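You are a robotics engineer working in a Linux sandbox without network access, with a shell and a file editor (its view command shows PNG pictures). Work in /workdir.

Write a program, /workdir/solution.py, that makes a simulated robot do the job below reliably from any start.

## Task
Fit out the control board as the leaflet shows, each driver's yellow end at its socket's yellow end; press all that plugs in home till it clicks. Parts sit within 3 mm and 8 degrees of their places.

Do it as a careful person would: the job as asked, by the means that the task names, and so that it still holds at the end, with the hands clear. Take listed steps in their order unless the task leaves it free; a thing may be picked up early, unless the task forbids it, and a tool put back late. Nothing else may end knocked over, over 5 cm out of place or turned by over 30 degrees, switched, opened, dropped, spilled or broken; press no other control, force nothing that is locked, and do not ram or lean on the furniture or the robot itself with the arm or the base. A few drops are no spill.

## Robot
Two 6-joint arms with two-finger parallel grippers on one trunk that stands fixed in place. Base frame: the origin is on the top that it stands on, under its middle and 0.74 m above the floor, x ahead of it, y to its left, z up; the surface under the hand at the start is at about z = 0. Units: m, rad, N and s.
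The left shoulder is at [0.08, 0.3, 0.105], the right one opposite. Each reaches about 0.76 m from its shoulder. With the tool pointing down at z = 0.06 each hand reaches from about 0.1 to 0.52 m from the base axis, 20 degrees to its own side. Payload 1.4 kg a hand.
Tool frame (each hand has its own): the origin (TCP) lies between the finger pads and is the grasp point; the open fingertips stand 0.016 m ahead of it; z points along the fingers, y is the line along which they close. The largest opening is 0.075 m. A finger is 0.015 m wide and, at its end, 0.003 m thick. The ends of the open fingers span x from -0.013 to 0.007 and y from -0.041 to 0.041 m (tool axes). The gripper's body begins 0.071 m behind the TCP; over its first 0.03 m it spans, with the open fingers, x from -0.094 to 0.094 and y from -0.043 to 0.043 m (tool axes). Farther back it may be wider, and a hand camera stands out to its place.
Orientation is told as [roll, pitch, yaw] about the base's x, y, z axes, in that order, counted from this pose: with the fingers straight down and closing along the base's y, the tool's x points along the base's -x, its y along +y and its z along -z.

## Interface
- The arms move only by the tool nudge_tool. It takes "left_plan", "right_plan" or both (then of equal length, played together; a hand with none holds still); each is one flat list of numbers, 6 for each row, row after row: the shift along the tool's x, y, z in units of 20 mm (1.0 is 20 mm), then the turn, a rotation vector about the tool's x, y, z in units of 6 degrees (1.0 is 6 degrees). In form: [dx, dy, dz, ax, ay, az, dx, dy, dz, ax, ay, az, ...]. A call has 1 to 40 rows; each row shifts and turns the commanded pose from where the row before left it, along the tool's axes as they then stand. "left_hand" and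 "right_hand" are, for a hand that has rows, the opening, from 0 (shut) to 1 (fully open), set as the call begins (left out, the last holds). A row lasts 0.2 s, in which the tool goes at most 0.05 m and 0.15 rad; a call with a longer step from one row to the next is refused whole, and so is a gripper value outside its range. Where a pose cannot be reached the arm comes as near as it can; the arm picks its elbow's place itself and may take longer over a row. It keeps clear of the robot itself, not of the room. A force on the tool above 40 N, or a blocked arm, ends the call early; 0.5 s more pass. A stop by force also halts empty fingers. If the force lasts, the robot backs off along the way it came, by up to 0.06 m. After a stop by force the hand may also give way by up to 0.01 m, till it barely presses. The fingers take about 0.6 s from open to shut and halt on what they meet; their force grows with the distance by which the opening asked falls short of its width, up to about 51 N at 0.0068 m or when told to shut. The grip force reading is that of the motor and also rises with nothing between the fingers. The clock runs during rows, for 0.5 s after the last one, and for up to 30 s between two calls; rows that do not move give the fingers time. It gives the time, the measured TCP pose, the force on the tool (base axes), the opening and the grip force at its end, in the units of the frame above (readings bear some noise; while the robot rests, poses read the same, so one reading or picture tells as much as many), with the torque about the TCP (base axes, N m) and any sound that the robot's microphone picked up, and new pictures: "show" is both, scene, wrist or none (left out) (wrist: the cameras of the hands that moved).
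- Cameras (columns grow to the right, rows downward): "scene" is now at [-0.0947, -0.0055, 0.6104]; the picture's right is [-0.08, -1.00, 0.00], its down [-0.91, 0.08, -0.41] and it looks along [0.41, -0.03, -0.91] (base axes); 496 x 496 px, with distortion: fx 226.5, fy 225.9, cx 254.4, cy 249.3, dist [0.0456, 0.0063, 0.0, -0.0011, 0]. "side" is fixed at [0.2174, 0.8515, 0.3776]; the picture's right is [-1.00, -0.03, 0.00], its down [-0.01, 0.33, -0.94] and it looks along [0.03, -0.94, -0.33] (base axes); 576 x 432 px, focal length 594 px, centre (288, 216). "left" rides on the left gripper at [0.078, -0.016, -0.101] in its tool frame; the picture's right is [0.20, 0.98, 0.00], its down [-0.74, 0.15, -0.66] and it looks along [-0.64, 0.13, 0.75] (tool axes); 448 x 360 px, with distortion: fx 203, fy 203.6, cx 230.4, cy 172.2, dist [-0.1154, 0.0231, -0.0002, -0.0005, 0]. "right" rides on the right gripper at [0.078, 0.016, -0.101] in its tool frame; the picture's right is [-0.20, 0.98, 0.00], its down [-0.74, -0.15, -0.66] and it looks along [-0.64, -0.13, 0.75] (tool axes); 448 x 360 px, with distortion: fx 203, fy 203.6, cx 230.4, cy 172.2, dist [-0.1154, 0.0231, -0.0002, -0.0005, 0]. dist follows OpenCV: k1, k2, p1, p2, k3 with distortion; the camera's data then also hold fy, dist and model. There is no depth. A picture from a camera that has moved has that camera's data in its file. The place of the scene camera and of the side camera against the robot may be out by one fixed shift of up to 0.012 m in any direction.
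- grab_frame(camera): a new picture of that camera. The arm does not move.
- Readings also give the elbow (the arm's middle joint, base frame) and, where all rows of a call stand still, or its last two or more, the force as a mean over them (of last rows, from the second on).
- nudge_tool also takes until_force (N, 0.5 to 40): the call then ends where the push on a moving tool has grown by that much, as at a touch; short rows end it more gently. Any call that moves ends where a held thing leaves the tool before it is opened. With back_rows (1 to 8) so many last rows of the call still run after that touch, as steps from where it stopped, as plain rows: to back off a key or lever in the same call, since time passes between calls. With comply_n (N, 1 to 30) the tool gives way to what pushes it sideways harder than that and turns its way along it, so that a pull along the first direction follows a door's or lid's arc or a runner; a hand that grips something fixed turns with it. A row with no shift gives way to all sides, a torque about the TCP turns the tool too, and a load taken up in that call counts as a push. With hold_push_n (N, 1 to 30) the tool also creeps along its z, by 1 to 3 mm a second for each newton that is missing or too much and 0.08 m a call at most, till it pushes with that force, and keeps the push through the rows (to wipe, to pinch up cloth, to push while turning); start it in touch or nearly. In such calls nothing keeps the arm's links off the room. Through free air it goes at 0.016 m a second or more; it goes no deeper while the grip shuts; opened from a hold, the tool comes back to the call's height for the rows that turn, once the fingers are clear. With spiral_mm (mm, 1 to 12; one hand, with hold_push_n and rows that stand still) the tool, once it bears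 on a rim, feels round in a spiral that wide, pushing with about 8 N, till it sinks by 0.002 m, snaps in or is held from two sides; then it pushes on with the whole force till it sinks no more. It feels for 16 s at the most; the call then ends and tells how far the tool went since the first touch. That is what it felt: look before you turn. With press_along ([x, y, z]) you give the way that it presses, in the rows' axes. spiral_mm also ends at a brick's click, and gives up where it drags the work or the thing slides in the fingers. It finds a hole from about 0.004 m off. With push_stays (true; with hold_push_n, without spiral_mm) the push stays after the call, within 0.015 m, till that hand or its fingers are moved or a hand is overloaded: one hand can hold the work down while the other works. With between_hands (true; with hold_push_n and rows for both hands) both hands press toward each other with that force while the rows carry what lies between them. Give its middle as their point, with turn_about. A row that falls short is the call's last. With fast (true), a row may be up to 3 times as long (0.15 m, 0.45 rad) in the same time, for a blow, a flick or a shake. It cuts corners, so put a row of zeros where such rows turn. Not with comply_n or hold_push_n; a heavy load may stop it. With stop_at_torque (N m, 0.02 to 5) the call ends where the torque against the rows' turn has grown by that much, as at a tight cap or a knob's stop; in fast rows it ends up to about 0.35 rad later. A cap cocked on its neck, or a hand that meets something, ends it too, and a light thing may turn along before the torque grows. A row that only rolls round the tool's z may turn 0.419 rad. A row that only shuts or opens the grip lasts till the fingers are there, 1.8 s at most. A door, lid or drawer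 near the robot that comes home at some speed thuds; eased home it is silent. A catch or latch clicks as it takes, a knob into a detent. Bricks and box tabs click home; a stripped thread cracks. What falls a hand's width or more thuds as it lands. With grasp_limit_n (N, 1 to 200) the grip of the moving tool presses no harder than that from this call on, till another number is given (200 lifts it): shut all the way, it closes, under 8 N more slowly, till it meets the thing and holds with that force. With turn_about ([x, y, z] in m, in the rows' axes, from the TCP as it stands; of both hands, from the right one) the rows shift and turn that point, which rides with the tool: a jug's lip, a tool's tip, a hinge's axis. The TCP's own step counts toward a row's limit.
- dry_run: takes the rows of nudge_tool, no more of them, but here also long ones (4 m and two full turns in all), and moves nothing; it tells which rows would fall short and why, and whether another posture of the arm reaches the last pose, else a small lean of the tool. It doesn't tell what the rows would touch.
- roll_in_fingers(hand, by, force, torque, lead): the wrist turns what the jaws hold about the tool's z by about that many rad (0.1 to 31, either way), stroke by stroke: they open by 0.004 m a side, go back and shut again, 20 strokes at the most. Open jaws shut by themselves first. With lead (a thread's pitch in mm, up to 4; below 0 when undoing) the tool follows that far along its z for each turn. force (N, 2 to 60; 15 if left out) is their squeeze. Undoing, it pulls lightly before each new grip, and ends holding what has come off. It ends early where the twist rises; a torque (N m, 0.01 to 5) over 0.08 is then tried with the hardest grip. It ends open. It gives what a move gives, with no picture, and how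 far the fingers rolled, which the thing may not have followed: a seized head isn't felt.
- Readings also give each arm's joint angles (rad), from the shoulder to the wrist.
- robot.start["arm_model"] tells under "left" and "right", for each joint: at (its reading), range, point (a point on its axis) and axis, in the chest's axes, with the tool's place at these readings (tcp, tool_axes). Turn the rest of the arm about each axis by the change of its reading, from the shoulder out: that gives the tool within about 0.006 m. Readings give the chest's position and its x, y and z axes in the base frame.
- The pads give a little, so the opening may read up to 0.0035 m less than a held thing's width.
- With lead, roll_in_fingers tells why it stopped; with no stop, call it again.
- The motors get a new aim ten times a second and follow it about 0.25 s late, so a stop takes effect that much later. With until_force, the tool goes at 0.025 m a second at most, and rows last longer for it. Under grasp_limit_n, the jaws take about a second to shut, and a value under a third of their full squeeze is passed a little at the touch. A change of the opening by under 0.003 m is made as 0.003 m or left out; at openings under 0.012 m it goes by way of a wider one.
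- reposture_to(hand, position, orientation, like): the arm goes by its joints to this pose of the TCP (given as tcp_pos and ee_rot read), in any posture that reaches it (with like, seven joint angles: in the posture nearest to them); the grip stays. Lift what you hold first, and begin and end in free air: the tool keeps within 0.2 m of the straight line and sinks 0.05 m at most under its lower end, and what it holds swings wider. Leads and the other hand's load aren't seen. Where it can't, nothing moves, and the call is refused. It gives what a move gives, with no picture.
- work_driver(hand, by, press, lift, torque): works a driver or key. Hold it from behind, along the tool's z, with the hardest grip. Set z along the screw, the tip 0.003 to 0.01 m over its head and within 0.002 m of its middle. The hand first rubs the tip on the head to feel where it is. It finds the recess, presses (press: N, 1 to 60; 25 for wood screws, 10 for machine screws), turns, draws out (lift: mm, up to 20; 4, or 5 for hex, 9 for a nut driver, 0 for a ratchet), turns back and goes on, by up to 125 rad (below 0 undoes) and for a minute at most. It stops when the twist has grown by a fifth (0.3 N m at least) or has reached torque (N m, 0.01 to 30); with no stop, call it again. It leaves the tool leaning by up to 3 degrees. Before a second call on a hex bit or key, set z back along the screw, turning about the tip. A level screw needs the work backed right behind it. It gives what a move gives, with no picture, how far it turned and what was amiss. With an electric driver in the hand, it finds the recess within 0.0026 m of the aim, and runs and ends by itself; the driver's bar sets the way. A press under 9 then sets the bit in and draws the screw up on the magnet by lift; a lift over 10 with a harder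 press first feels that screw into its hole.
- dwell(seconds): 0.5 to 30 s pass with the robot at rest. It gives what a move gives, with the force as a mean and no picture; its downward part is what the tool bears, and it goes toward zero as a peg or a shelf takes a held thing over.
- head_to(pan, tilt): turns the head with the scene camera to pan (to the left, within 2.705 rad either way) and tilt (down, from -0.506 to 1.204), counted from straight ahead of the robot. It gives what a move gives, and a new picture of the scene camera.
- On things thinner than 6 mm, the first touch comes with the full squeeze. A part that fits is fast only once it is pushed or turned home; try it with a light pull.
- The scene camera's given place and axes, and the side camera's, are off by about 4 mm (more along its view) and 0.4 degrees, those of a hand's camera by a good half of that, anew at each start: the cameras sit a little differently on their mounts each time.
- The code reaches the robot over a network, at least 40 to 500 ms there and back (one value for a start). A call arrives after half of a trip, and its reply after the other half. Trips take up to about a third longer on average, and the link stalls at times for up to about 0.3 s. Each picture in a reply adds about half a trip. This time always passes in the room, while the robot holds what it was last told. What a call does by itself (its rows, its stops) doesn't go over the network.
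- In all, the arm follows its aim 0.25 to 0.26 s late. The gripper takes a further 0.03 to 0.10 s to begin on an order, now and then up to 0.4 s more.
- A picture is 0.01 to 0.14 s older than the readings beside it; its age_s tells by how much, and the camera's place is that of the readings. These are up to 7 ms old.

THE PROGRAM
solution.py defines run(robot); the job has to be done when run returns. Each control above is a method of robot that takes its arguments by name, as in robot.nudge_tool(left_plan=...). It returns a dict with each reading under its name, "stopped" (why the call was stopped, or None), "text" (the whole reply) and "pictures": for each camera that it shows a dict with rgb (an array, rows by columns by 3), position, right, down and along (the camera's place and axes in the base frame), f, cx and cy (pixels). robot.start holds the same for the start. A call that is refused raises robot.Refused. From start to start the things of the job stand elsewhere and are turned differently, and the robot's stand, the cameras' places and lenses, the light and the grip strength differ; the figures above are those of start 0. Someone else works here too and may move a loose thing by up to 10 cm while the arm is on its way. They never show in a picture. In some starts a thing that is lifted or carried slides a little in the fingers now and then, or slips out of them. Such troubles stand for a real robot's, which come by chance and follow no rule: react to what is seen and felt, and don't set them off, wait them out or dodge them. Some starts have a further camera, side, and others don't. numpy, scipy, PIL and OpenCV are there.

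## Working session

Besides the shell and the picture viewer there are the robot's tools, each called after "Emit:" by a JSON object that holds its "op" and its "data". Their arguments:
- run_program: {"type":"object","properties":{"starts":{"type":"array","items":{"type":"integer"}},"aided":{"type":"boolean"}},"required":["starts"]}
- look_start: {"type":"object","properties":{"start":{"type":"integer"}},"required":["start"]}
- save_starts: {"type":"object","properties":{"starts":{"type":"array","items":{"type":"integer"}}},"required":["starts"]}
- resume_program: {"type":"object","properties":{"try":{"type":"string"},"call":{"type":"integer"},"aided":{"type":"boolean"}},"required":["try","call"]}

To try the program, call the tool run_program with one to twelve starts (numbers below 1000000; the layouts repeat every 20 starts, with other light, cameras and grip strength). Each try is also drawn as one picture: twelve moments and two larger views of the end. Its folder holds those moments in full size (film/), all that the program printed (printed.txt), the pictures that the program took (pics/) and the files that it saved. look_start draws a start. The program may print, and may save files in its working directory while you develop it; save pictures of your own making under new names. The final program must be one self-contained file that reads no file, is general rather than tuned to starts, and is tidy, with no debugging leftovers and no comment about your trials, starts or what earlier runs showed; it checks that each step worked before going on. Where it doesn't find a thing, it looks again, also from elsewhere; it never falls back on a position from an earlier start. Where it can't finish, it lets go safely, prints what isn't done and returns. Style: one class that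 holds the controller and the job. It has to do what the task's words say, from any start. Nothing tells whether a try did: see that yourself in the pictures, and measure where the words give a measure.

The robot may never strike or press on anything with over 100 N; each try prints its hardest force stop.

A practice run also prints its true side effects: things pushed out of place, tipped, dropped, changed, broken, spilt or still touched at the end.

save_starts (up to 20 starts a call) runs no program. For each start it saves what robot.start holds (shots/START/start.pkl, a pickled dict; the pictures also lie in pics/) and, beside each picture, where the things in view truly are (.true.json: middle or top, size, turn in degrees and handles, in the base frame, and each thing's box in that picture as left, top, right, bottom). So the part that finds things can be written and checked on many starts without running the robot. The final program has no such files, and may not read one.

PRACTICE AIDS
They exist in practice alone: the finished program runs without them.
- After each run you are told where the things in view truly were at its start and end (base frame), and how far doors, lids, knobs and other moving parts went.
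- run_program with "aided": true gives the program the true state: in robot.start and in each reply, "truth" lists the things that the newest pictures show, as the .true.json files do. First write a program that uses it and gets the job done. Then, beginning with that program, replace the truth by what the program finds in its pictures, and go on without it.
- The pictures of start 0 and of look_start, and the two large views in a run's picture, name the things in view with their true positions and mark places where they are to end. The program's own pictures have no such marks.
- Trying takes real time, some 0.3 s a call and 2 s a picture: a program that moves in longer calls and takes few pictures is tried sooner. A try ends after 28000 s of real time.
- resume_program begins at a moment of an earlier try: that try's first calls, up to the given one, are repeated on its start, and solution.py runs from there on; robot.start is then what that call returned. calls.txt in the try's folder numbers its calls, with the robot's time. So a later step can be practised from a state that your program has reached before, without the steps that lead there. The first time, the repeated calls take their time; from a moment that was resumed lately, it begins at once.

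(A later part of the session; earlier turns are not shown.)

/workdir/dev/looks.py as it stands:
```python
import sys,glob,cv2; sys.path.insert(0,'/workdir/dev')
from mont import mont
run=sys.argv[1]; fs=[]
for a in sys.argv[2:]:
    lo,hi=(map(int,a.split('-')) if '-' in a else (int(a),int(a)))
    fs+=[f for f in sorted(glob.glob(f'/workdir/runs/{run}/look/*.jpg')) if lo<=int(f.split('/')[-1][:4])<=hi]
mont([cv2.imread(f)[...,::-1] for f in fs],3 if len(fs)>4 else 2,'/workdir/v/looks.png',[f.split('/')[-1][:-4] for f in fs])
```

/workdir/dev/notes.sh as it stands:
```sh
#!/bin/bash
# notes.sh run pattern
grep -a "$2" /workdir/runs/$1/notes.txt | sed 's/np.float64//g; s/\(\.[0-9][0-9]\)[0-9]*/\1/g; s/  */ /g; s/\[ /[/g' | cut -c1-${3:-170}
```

View /workdir/v/looks.png

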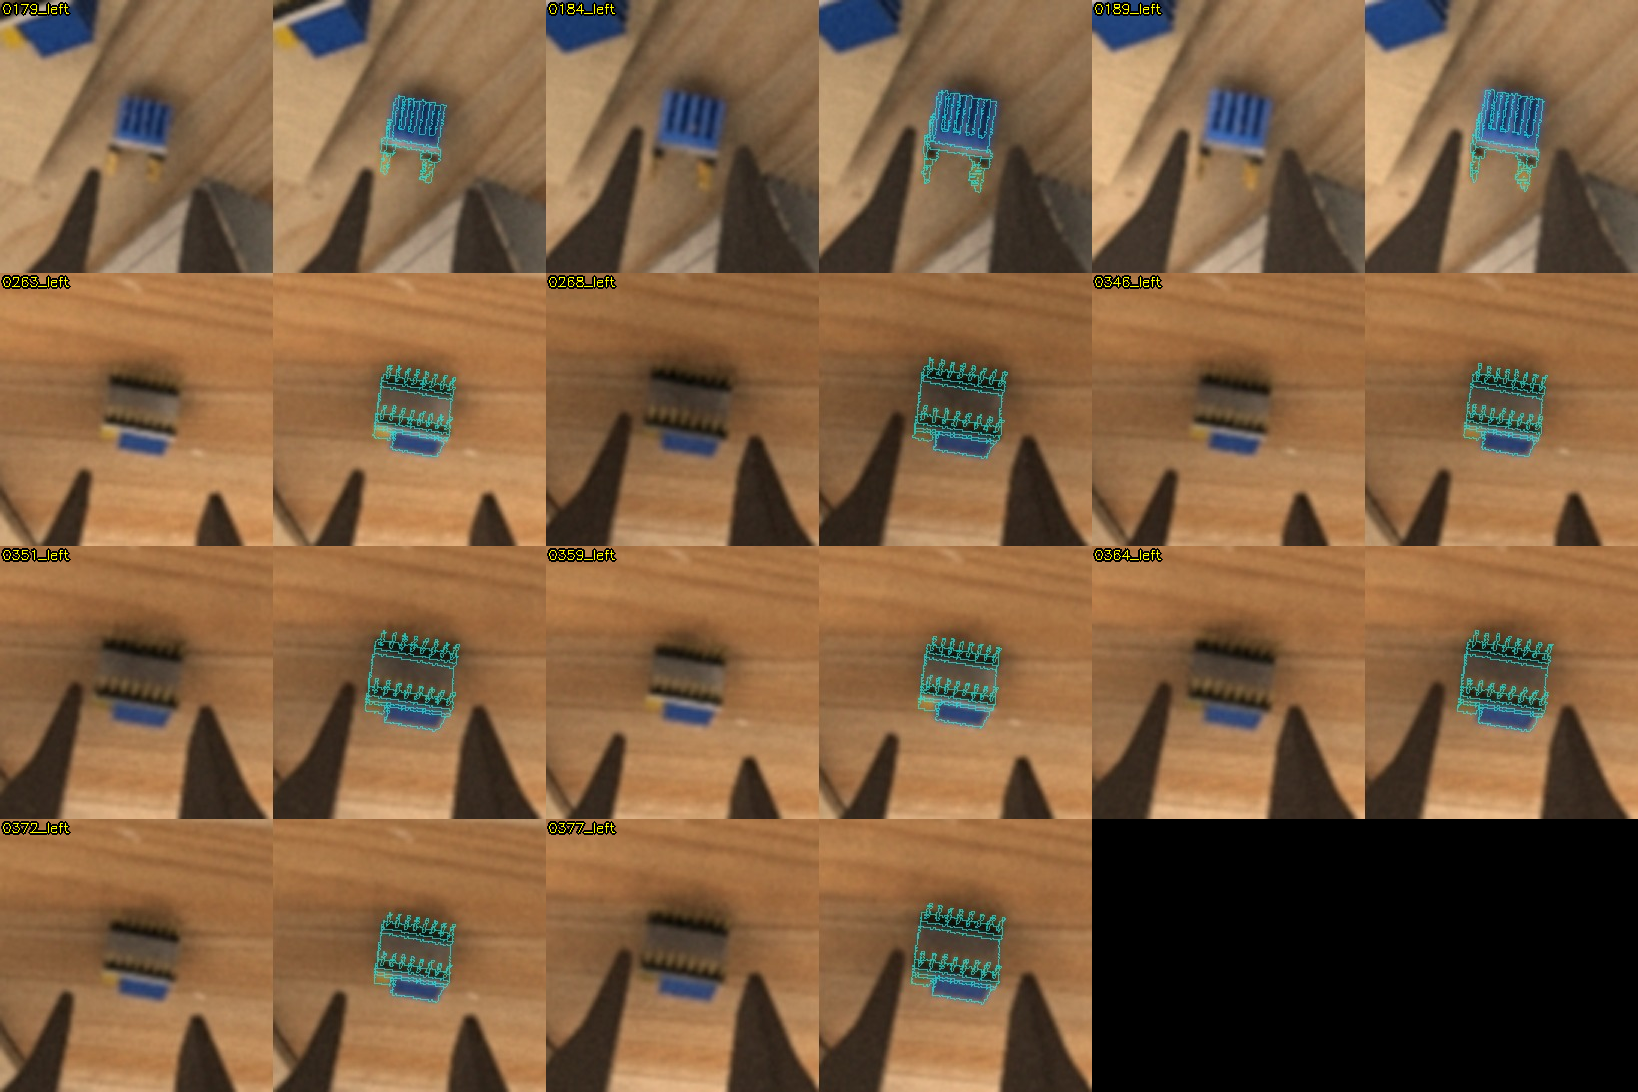

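```bash
cd /workdir && dev/notes.sh 021_start6 . 190 | awk '($2>=799 && $2<=965)' | grep -v 'large parts' | cut -c1-170 ; python3 dev/looks.py 021_start6 841-945
```

```text
1327 799 large control board left doubt 2.19 agree 6 10 cost 0.97 miss [-0.23 0.63 0.35 -0.75 1.23 -1.2 ] chi 0.89
1327 799 part radio board left near True area 387 colour 0.82 values [0.86] miss [-0.2 -0.06 0.17 1.9 4.5 -3.3 ] odds -3.14
1327 799 END radio card True True [-0.33 0.15 0.29 -11.23 -13.31 8.11]
1327 799 STEP memory stick
1327 799 PLAN memory stick 2.18 ['right', 'left'] [0.18 1. ]
1336 803 part stick None right near True area 1446 colour 1.55 values [2.82] miss [1.75 -0.16 0.53 49.22 -24.49 -6.14] odds -2.12
1340 807 settle right 3 [0.27 0.21 0.89 3.26 -3.16 0.17]
1341 808 part stick None right near True area 1837 colour 1.18 values [2.41] miss [0.18 0.05 0.77 10.8 -9.17 -3.62] odds -5.14
1346 812 settle right 3 [-1.87 0.17 -0.34 2.51 4.73 -2.07]
1346 813 part stick None right near True area 1864 colour 1.2 values [2.58] miss [-0.14 -0.07 0.3 17.8 -25.48 -11.81] odds -5.69
1351 817 settle right 3 [1.24 -0.26 0.68 -2.63 -0. -1.39]
1352 818 shut right 16.8 18.0 57.6
1354 819 settle right 0 [0.65 0.73 2.09 1.49 -5.71 -1.03]
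1354 820 part stick right right near True area 2055 colour 0.92 values [2.72] miss [-0.18 -0.4 0.77 6.41 -13.72 2.39] odds -2.35
1354 820 PLAN memory stick 2.19 ['right', 'left'] [0.18 1. ]
1361 822 part stick right right wide True area 2053 colour -0.2 values [2.97 2.97 3.01] miss [-0.37 -0.87 4.89 -43.73 16.1 15.99] odds -3.66
1367 825 large control board left doubt 1.75 agree 5 7 cost 0.85 miss [0.46 -0.54 -0.4 0.58 1.26 -0.56] chi 0.58
1367 825 part stick right left near True area 1285 colour 0.34 values [2.81] miss [0.89 -2.1 -0.1 11.59 -16.78 1.4 ] odds -0.94
1372 829 settle left 3 [0.43 0.41 -2.91 0.4 7.02 4.41]
1373 830 large control board left doubt 1.34 agree 1 4 cost 0.8 miss [0.18 0.11 0.28 -0.1 0.76 0.09] chi 0.2
1373 830 part stick right left near True area 1598 colour 0.3 values [3.3] miss [0.15 -0.76 1.75 -10.73 -14.03 8.59] odds -3.1
1378 834 settle left 3 [-0.18 0.54 -2.48 1.52 5.27 1.02]
1379 835 large control board left doubt 1.08 agree 1 4 cost 0.8 miss [0.34 -0.08 -0.01 -0.14 1.25 -0.56] chi 0.2
1379 835 part stick right left near True area 1599 colour 0.36 values [3.27] miss [-0.06 -0.71 1.11 -10.73 -9.4 7.21] odds -3.4
1382 837 settle left 2 [0.05 -0.26 -0.15 3.29 5.25 -0.33]
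1383 838 shut left 16.8 18.0 57.9
1385 840 settle right 0 [0.04 -0.66 1.8 3.43 -3.54 -6.46]
1386 841 large-no control board left doubt 1.19 agree 0 2
1386 841 part stick left left wide True area 2116 colour 0.03 values [3.13 3.06 3.17] miss [-0.06 -1.63 4.2 -43.06 -35.78 -16.87] odds -1.99
1388 842 part stick left right near True area 1359 colour -0.19 values [3.] miss [-2.49 -0.27 -0.68 -18. -2.38 -8.43] odds -1.39
1392 843 PLAN memory stick 0.98 ['left'] [0.98]
1399 845 large control board left doubt 3.76 agree 2 4 cost 0.72 miss [0.24 0.21 0.86 -1.34 -0.77 1.75] chi 0.87
1399 845 part stick left left near True area 2140 colour 0.23 values [3.07] miss [0.1 -0.35 1.47 28.98 -2.58 -2.2 ] odds -4.19
1407 847 large control board right doubt 3.61 agree 5 9 cost 0.86 miss [-1.16 -0.71 0.61 0.61 -3.81 -0.91] chi 1.92
1407 847 part stick left right wide True area 217 colour -0.28 values [1.92 1.97] miss [1.83 -2.37 1.7 169.22 -24.93 -207.45] odds 13.78
1411 850 settle left 3 [-0.23 -0.28 0.01 -1.32 -0.86 -1.6 ]
1412 851 large control board left doubt 3.53 agree 0 5 cost 0.77 miss [0.47 -0.27 0.52 0.5 -0.05 1.33] chi 1.25
1412 851 part stick left left wide True area 2392 colour 0.55 values [2.45 2.82] miss [-0.47 2.53 2.15 262.75 44.52 37.72] odds 9.55
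1412 851 hold right inf 
1419 857 settle left 5 [0.43 0.07 0.5 -0.75 0.68 -1.69]
1422 858 press left 5 [-2.44 -4.32 0.2 ] [-1.09 2.44 0.33 11.36 2.91 0.33] 
1423 859 PECK [0. 0.] [0.69 -0.25 10.74 2.29 1.55 -0.45]
1428 865 settle left 5 [0.69 0.17 1.35 0.97 -0.67 0.77]
1431 866 press left 5 [-2.67 -3.74 0.35] [-0.53 2.51 -2.11 18. 3.6 1.58] 
1432 867 PECK [0. 0.] [0.49 2.86 11.84 -5.88 2.47 -6.77]
1438 873 settle left 5 [-2.23 -0.13 -2.45 3.82 4.54 -6.47]
1440 874 press left 5 [-2.19 -4.77 -0.02] [-2.42 1.87 -2.66 15.46 5.57 -2.62] 
1441 875 PECK [0. 0.] [1.35 0.06 12.45 -0.7 3.73 0.93]
1448 881 settle left 5 [-0.35 0.37 -1.27 1.81 1.35 3.55]
1450 882 press left 5 [-0.08 -5.57 -0.29] [-1.48 2.39 -2.44 11.76 0.7 3.74] 
1451 883 PECK [0. 0.] [2.02 0.66 11.97 -0.73 4.51 -1.85]
1454 884 press left 10 [-2.52 -8.97 0.26] [2.31 6.38 0.23 20.56 -4.46 8.07] 
1456 885 press left 14 [-2.86 -11.57 2.04] [7.67 15.14 1.88 50.48 -24.33 21.46] 
1460 887 press left 10 [-2.24 -10.21 0.68] [2.28 7.08 1.18 25.37 -5.72 9.13] 
1462 888 press left 14 [-1.98 -11.01 1.01] [11.56 22.99 3.07 75.59 -37.03 26.52] 
1465 890 large control board left doubt 5.43 agree 0 5 cost 0.76 miss [0.38 -1.63 1.84 1. -3.35 -0.58] chi 8.98
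1465 890 part stick left left near True area 189 colour -0.76 values [3.27] miss [-0.1 -0.18 0.21 21.64 -12.42 1.47] odds -1.34
1465 890 SEAT 0 False [-6.43 -6.18 -22.62 -123.6 -38.85 35.61] -21.76
1465 890 SETBACK the stick sits askew in the fingers
1467 891 PLAN memory stick 2.69 ['left', 'right'] [0.19 1.5 ]
1477 894 part stick left left wide True area 924 colour -0.58 values [1.48 1.7 1.72] miss [0.16 -4.21 0.72 -341.35 -111.3 3.26] odds 16.58
1478 895 SETBACK the right hand cannot reach there
1478 895 PLAN memory stick 1.19 ['left'] [1.19]
1485 897 large control board left doubt 3.38 agree 0 3 cost 1.01 miss [-1.16 -3.08 -2.49 10.48 -0.59 -9.67] chi 13.66
1485 897 part stick left left wide True area 1313 colour 0.79 values [1.43 2.76] miss [1.71 1.72 -24.53 -13.24 -26.63 19.05] odds 3.07
1490 899 large control board right doubt 1.79 agree 0 3 cost 1.49 miss [4.36 -0.34 -2.65 -1.64 10.27 -1.62] chi 15.11
1490 899 part stick left right near True area 631 colour 0.54 values [2.43] miss [21.45 -3.01 -6.94 -86.13 -50.65 -5.93] odds 9.71
1498 905 settle left 5 [0.15 -0.87 1.98 -3.03 1.52 -5.91]
1499 906 large control board left doubt 3.59 agree 0 3 cost 0.55 miss [-0.72 -1.9 -0.21 6.7 -2.89 -4.41] chi 6.8
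1499 906 part stick left left wide True area 1917 colour 0.37 values [2.78 2.91 2.94] miss [-0.78 -0.62 1.03 98.5 -20.57 -1.93] odds -1.04
1499 906 hold right inf 
1506 912 settle left 5 [0.6 0.17 0.16 1.33 -2.42 -0.64]
1508 913 press left 5 [1.2 -3.62 0.39] [4.34 25.25 -1.38 94.98 -6.91 22.22] 
1509 914 PECK [0. 0.] [4.72 2.06 -14.67 -89.53 -21.51 -26.32]
1515 920 settle left 5 [-0.41 0.28 -2.03 5.65 0.69 2.1 ]
1517 921 press left 5 [-0.61 -0.09 -0.43] [3.19 26.08 1.76 91.88 -7.05 25.89] 
1518 922 PECK [0. 0.] [5.33 -4.34 -15.46 -83. -21.87 -22.36]
1524 928 settle left 5 [1.13 0.45 2.26 -0.43 0.73 3.54]
1526 929 press left 5 [1.2 -3.59 0.61] [4.89 26.66 1.99 86.87 -12.56 30.54] 
1527 930 PECK [0. 0.] [4.79 0.01 -16.01 -82.41 -28.99 -17.42]
1533 936 settle left 5 [0.05 0.36 0.28 0.71 0.37 1.1 ]
1536 937 press left 5 [-0.72 -0.44 -0.29] [3.73 27.02 -0.18 96.95 -1.2 29.05] 
1537 938 PECK [0. 0.] [4.79 0.21 -15.99 -90.07 -26.21 -27.88]
1540 939 press left 10 [-2.13 -9.27 -0.42] [1.08 5.63 0.96 20.31 1.7 4.47] 
1541 940 press left 14 [-1.09 -8.39 -1.44] [12.21 23.96 3.03 80.21 -32.02 15.29] 
1544 942 large control board left doubt 4.07 agree 0 3 cost 0.94 miss [-1.56 -1.8 2.42 4.24 -6.79 -4.12] chi 13.59
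1544 942 SEAT 0 False [-3.38 -6.66 -39.83 -159.95 -43.62 -3.04] -38.76
1544 942 SETBACK the stick sits askew in the fingers
1546 943 PLAN memory stick 2.7 ['left', 'right'] [0.19 1.51]
1556 946 large control board left doubt 1.42 agree 0 5 cost 1.5 miss [-1.73 2.39 0.85 -6.05 -5.5 -1.79] chi 8.4
1556 946 part stick left left near True area 784 colour -0.44 values [1.17] miss [0.32 1.4 -1.1 85.53 -15.44 22.76] odds 0.16
1563 949 part stick left right wide True area 969 colour -0.02 values [1.11 1.83 2.13] miss [0.5 9.08 1.6 781.95 -251.76 -24.41] odds 50.24
1569 953 settle right 3 [-0.45 -0.2 -0.64 -5.51 -1.78 3.26]
1570 954 large-no control board right doubt 2.97 agree 0 1
1570 954 part stick left right wide True area 1194 colour -1.18 values [1.84 2.05 2.58] miss [-2.42 -8.26 2.72 214.49 -127.5 -122.97] odds 13.17
1573 957 settle right 3 [0.02 -0.22 0.1 0.75 0.22 1.38]
1574 958 large control board right doubt 2.94 agree 0 6 cost 1.5 miss [-2.63 0.31 1.52 -1.59 -5.32 -1.84] chi 5.02
1574 958 part stick left right wide True area 1174 colour -0.64 values [1.36 2.93] miss [2.6 4.26 8.29 497.29 -216.98 -74.48] odds 49.62
1579 961 settle right 2 [4.98 49.62 -7.51 162.63 0.86 28.93]
1579 961 SETBACK the right hand is held off the stick
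1581 962 PLAN memory stick 2.76 ['left', 'right'] [0.19 1.57]
1590 965 large control board left doubt 3.55 agree 0 5 cost 1.11 miss [1.14 -1.3 -1.3 4.45 3.05 2.05] chi 4.82
1590 965 part stick left left wide True area 1517 colour -0.64 values [1.76 1.37 1.88] miss [2.43 -11. -6.31 -148.41 -83.45 -15.67] odds 3.49
```

View /workdir/v/looks.png

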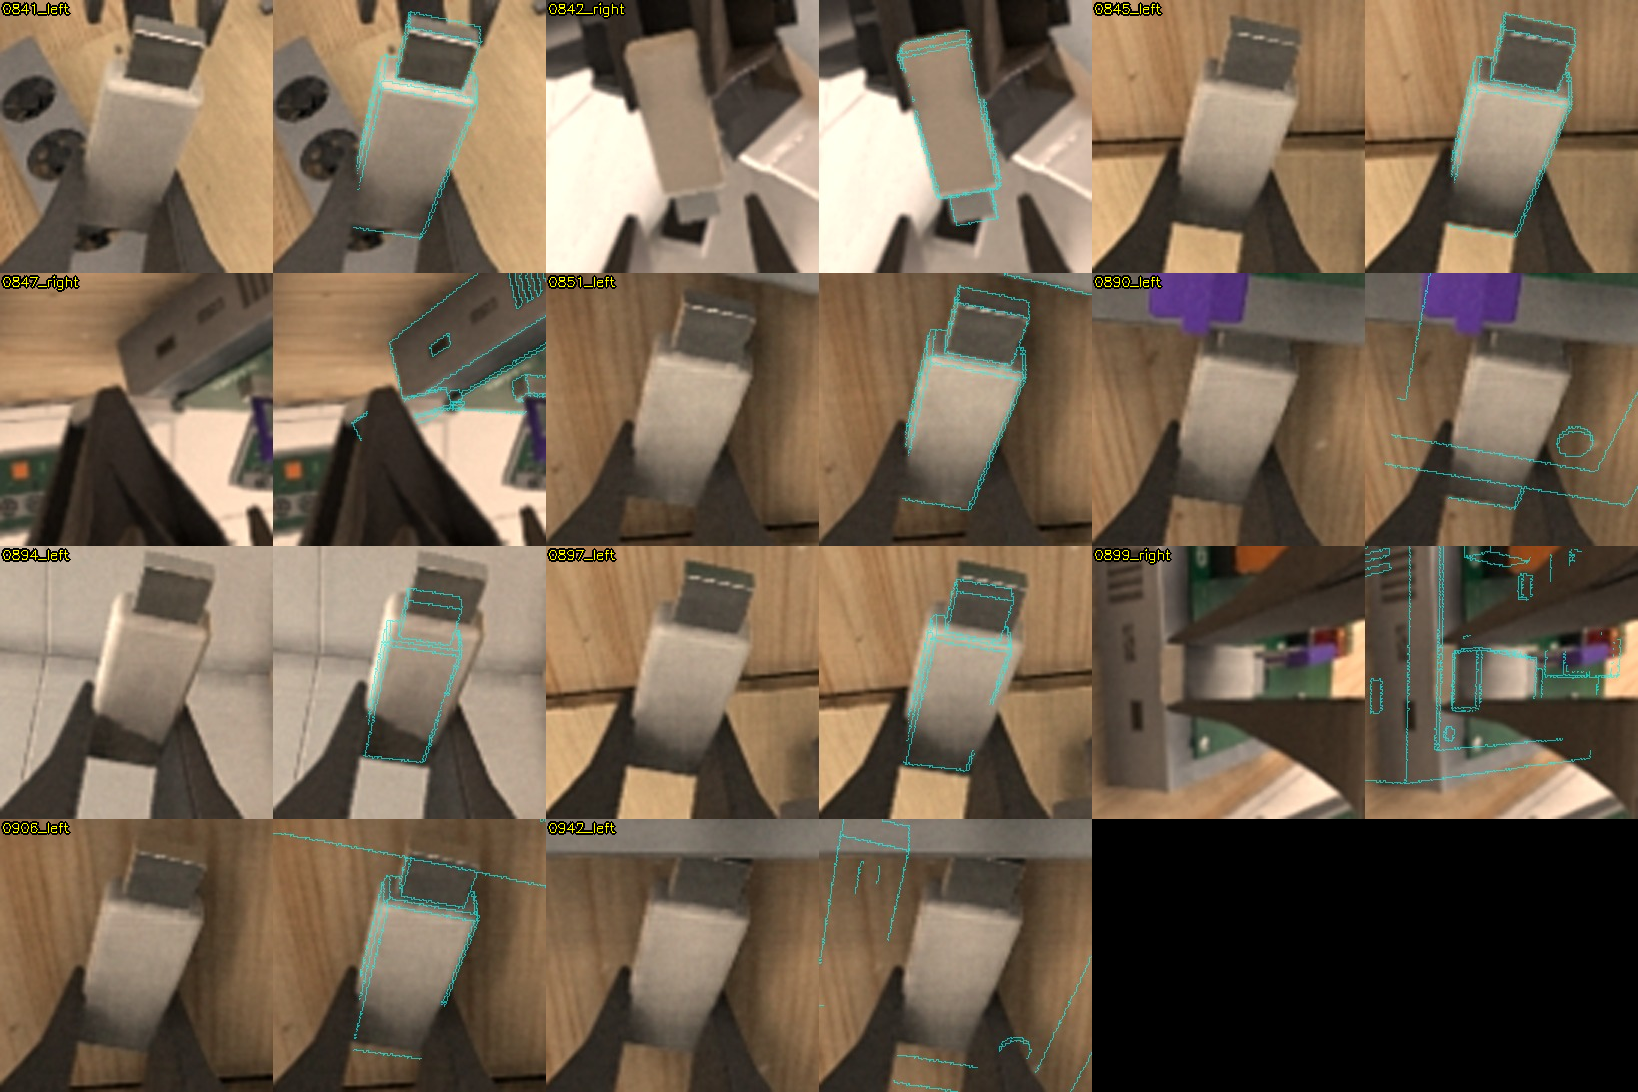

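```bash
cd /workdir && dev/notes.sh 021_start2 . 190 | awk '($2>=884 && $2<=905) || $2>=1100' | grep -v 'large parts' | cut -c1-170 ; tail -8 runs/021_start2/calls.txt | cut -c1-250;  dev/notes.sh 021_start11 . 190 | awk '($2>=122 && $2<=129) ' | cut -c1-170; python3 dev/looks.py 021_start2 885-903 1100-1125
```

```text
1338 884 PLAN memory stick 2.19 ['left'] [2.19]
1344 886 large control board left doubt 4.24 agree 0 4 cost 0.59 miss [0.99 -0.68 0.59 2.27 3.26 -0.44] chi 1.75
1344 886 part stick left left near True area 1670 colour -0.22 values [2.57] miss [-0. 0.02 0.7 3.67 -3.67 1.96] odds -4.03
1349 888 large control board right doubt 2.99 agree 3 5 cost 0.95 miss [0.51 -0.03 0.76 -1.69 1.94 0.6 ] chi 0.74
1349 888 part stick left right near True area 566 colour -0.5 values [2.59] miss [0.51 0.21 0.42 22.62 3.63 -10.74] odds -3.95
1355 894 settle left 5 [-1.74 -1.04 -0.06 -2.43 0.54 1.99]
1356 895 large-no control board left doubt 7.76 agree 2 4
1356 895 part stick left left wide True area 899 colour -0.27 values [2.91 2.94] miss [-1.06 1.66 4.36 110.23 56.92 12.61] odds -1.33
1356 895 hold right 2.39 [0. -0.01 0.05]
1363 898 large control board right doubt 3.82 agree 10 10 cost 0.59 miss [0.15 -1. -0.82 2.25 0.33 -0.42] chi 1.28
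1363 898 part stick left right wide True area 293 colour -0.31 values [2.45 2.66] miss [-3.78 -5.33 -4.9 111.34 -69.02 -39.03] odds 1.52
1365 899 settle right 1 [0.24 0.14 -0.62 2.08 -2.18 -0.99]
1366 900 large control board right doubt 2.07 agree 7 8 cost 0.55 miss [-0.11 -0.48 -0.13 0.9 -0.79 -0.29] chi 1.1
1367 901 settle right 1 [0.04 -0.02 0.06 1.93 -1.66 -0.89]
1370 902 press right 10 [0.25 -0.68 11.55] [-0.8 -0.89 -0.37 -3.7 -0.19 -4.94] 
1375 903 press right 28 [-0.04 0.3 25.74] [0.91 4.5 4.68 29.09 5.3 -13.13] 
1375 903 SETBACK the right hand was stopped: stopped in row 17 (right hand): the arm was blocked (hand on something outside); the commanded pose is now the measured one
1377 905 PLAN memory stick 5.13 ['left', 'right', 'left'] [0.42 0.18 2.51]
1656 1100 settle right 3 [-0.94 1.11 0.57 -2.66 0.94 1.85]
1658 1101 shut right 45.3 46.0 52.7
1659 1102 settle right 0 [1.52 -0.05 7.27 -4.33 -15.39 0.3 ]
1660 1103 part bridge right right near True area 22075 colour 1.75 values [1.71] miss [0.3 -0.09 1.02 1.87 5.37 -1.99] odds -3.08
1660 1103 PLAN fan bridge 0.53 ['right'] [0.53]
1667 1105 large control board right doubt 2.94 agree 2 3 cost 0.81 miss [0.66 0.59 0.64 -2.17 1.63 0.24] chi 0.85
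1667 1105 part bridge right right near True area 22002 colour 1.81 values [1.91] miss [0.02 -0.04 0.27 0.55 -0.04 -0.22] odds -8.14
1671 1107 settle right 2 [0.19 -0.24 0.34 0.51 -5.52 -2.7 ]
1672 1108 large control board right doubt 2.82 agree 0 3 cost 0.63 miss [-0.23 0.07 -0.14 -0.42 -0.58 0.95] chi 0.23
1672 1108 part bridge right right near True area 21986 colour 1.74 values [1.9] miss [0.01 -0.02 0.17 0.61 0.34 0.31] odds -8.6
1680 1110 large control board left doubt 3.23 agree 4 5 cost 0.62 miss [2.33 0.46 -0.46 -1.71 7.55 -0.47] chi 4.32
1680 1110 part bridge right left wide True area 5461 colour 1.63 values [1.18 2.08 2.08] miss [-0.84 -2.67 -1.49 -13.16 19.33 5.33] odds 3.88
1687 1116 settle right 5 [-0.4 0.07 0.38 -1.26 -1.39 5.95]
1689 1117 press right 5 [-0.9 -1.11 -0.4 ] [-1.6 -2.26 -11.07 -20.84 16.39 7.89] 
1690 1118 PECK [0. 0.] [-1.63 0.92 3.32 11.78 21.05 5.48]
1692 1119 press right 8 [-0.71 -1.5 4.83] [-0.97 -0.22 -3.11 -0.39 8.22 0.1 ] 
1693 1120 press right 14 [-1.41 -2.49 10. ] [-2.01 -1.74 -5.63 -10.54 18.66 0.04] 
1697 1122 press right 8 [-0.43 -0.32 8.03] [-0.89 -0.08 -1.6 0.64 1.9 2.5 ] 
1698 1123 press right 14 [0.24 0.09 13.44] [-1.06 -0.53 -2.86 -5.04 3.71 1.6 ] 
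1702 1125 press right 8 [0.08 -0.26 8.22] [-0.45 -0.48 -1.77 -4.11 3.39 0.59] 
1118 1689.7 s nudge_tool
1119 1691.8 s nudge_tool
1120 1693.4 s nudge_tool
1121 1694.7 s nudge_tool
1122 1696.8 s nudge_tool
1123 1698.4 s nudge_tool
1124 1699.6 s nudge_tool
1125 1701.7 s nudge_tool
314 122 settle left 3 [-0.53 -0.2 0.8 -1.37 -0.2 4.34]
315 123 shut left 14.3 15.2 55.2
317 124 settle left 0 [1.2 -0.7 6.05 -5.96 -13.2 1.42]
318 125 large parts board left doubt 2.04 agree 4 4 cost 0.52 miss [-0.34 0.44 -0.07 0.45 -0.97 -0.65] chi 0.82
318 125 part driver left left near True area 825 colour 0.64 values [0.84] miss [0.05 0.33 -0.06 -4.22 -3.56 -2.28] odds -2.42
318 125 PLAN X driver 3.25 ['left', 'right'] [0.21 1.18]
324 127 large-no control board left doubt 2.17 agree 0 12
324 128 large-no control board scene doubt 0.3 agree 0 14
324 128 large control board scene doubt 4.5 agree 16 24 cost 0.98 miss [-1.81 -0.37 -0.88 -1.08 -16.12 -22.31] chi 0.45
324 128 SETBACK the control board has been moved
324 128 PLAN X driver 3.24 ['left', 'right'] [0.21 1.17]
```

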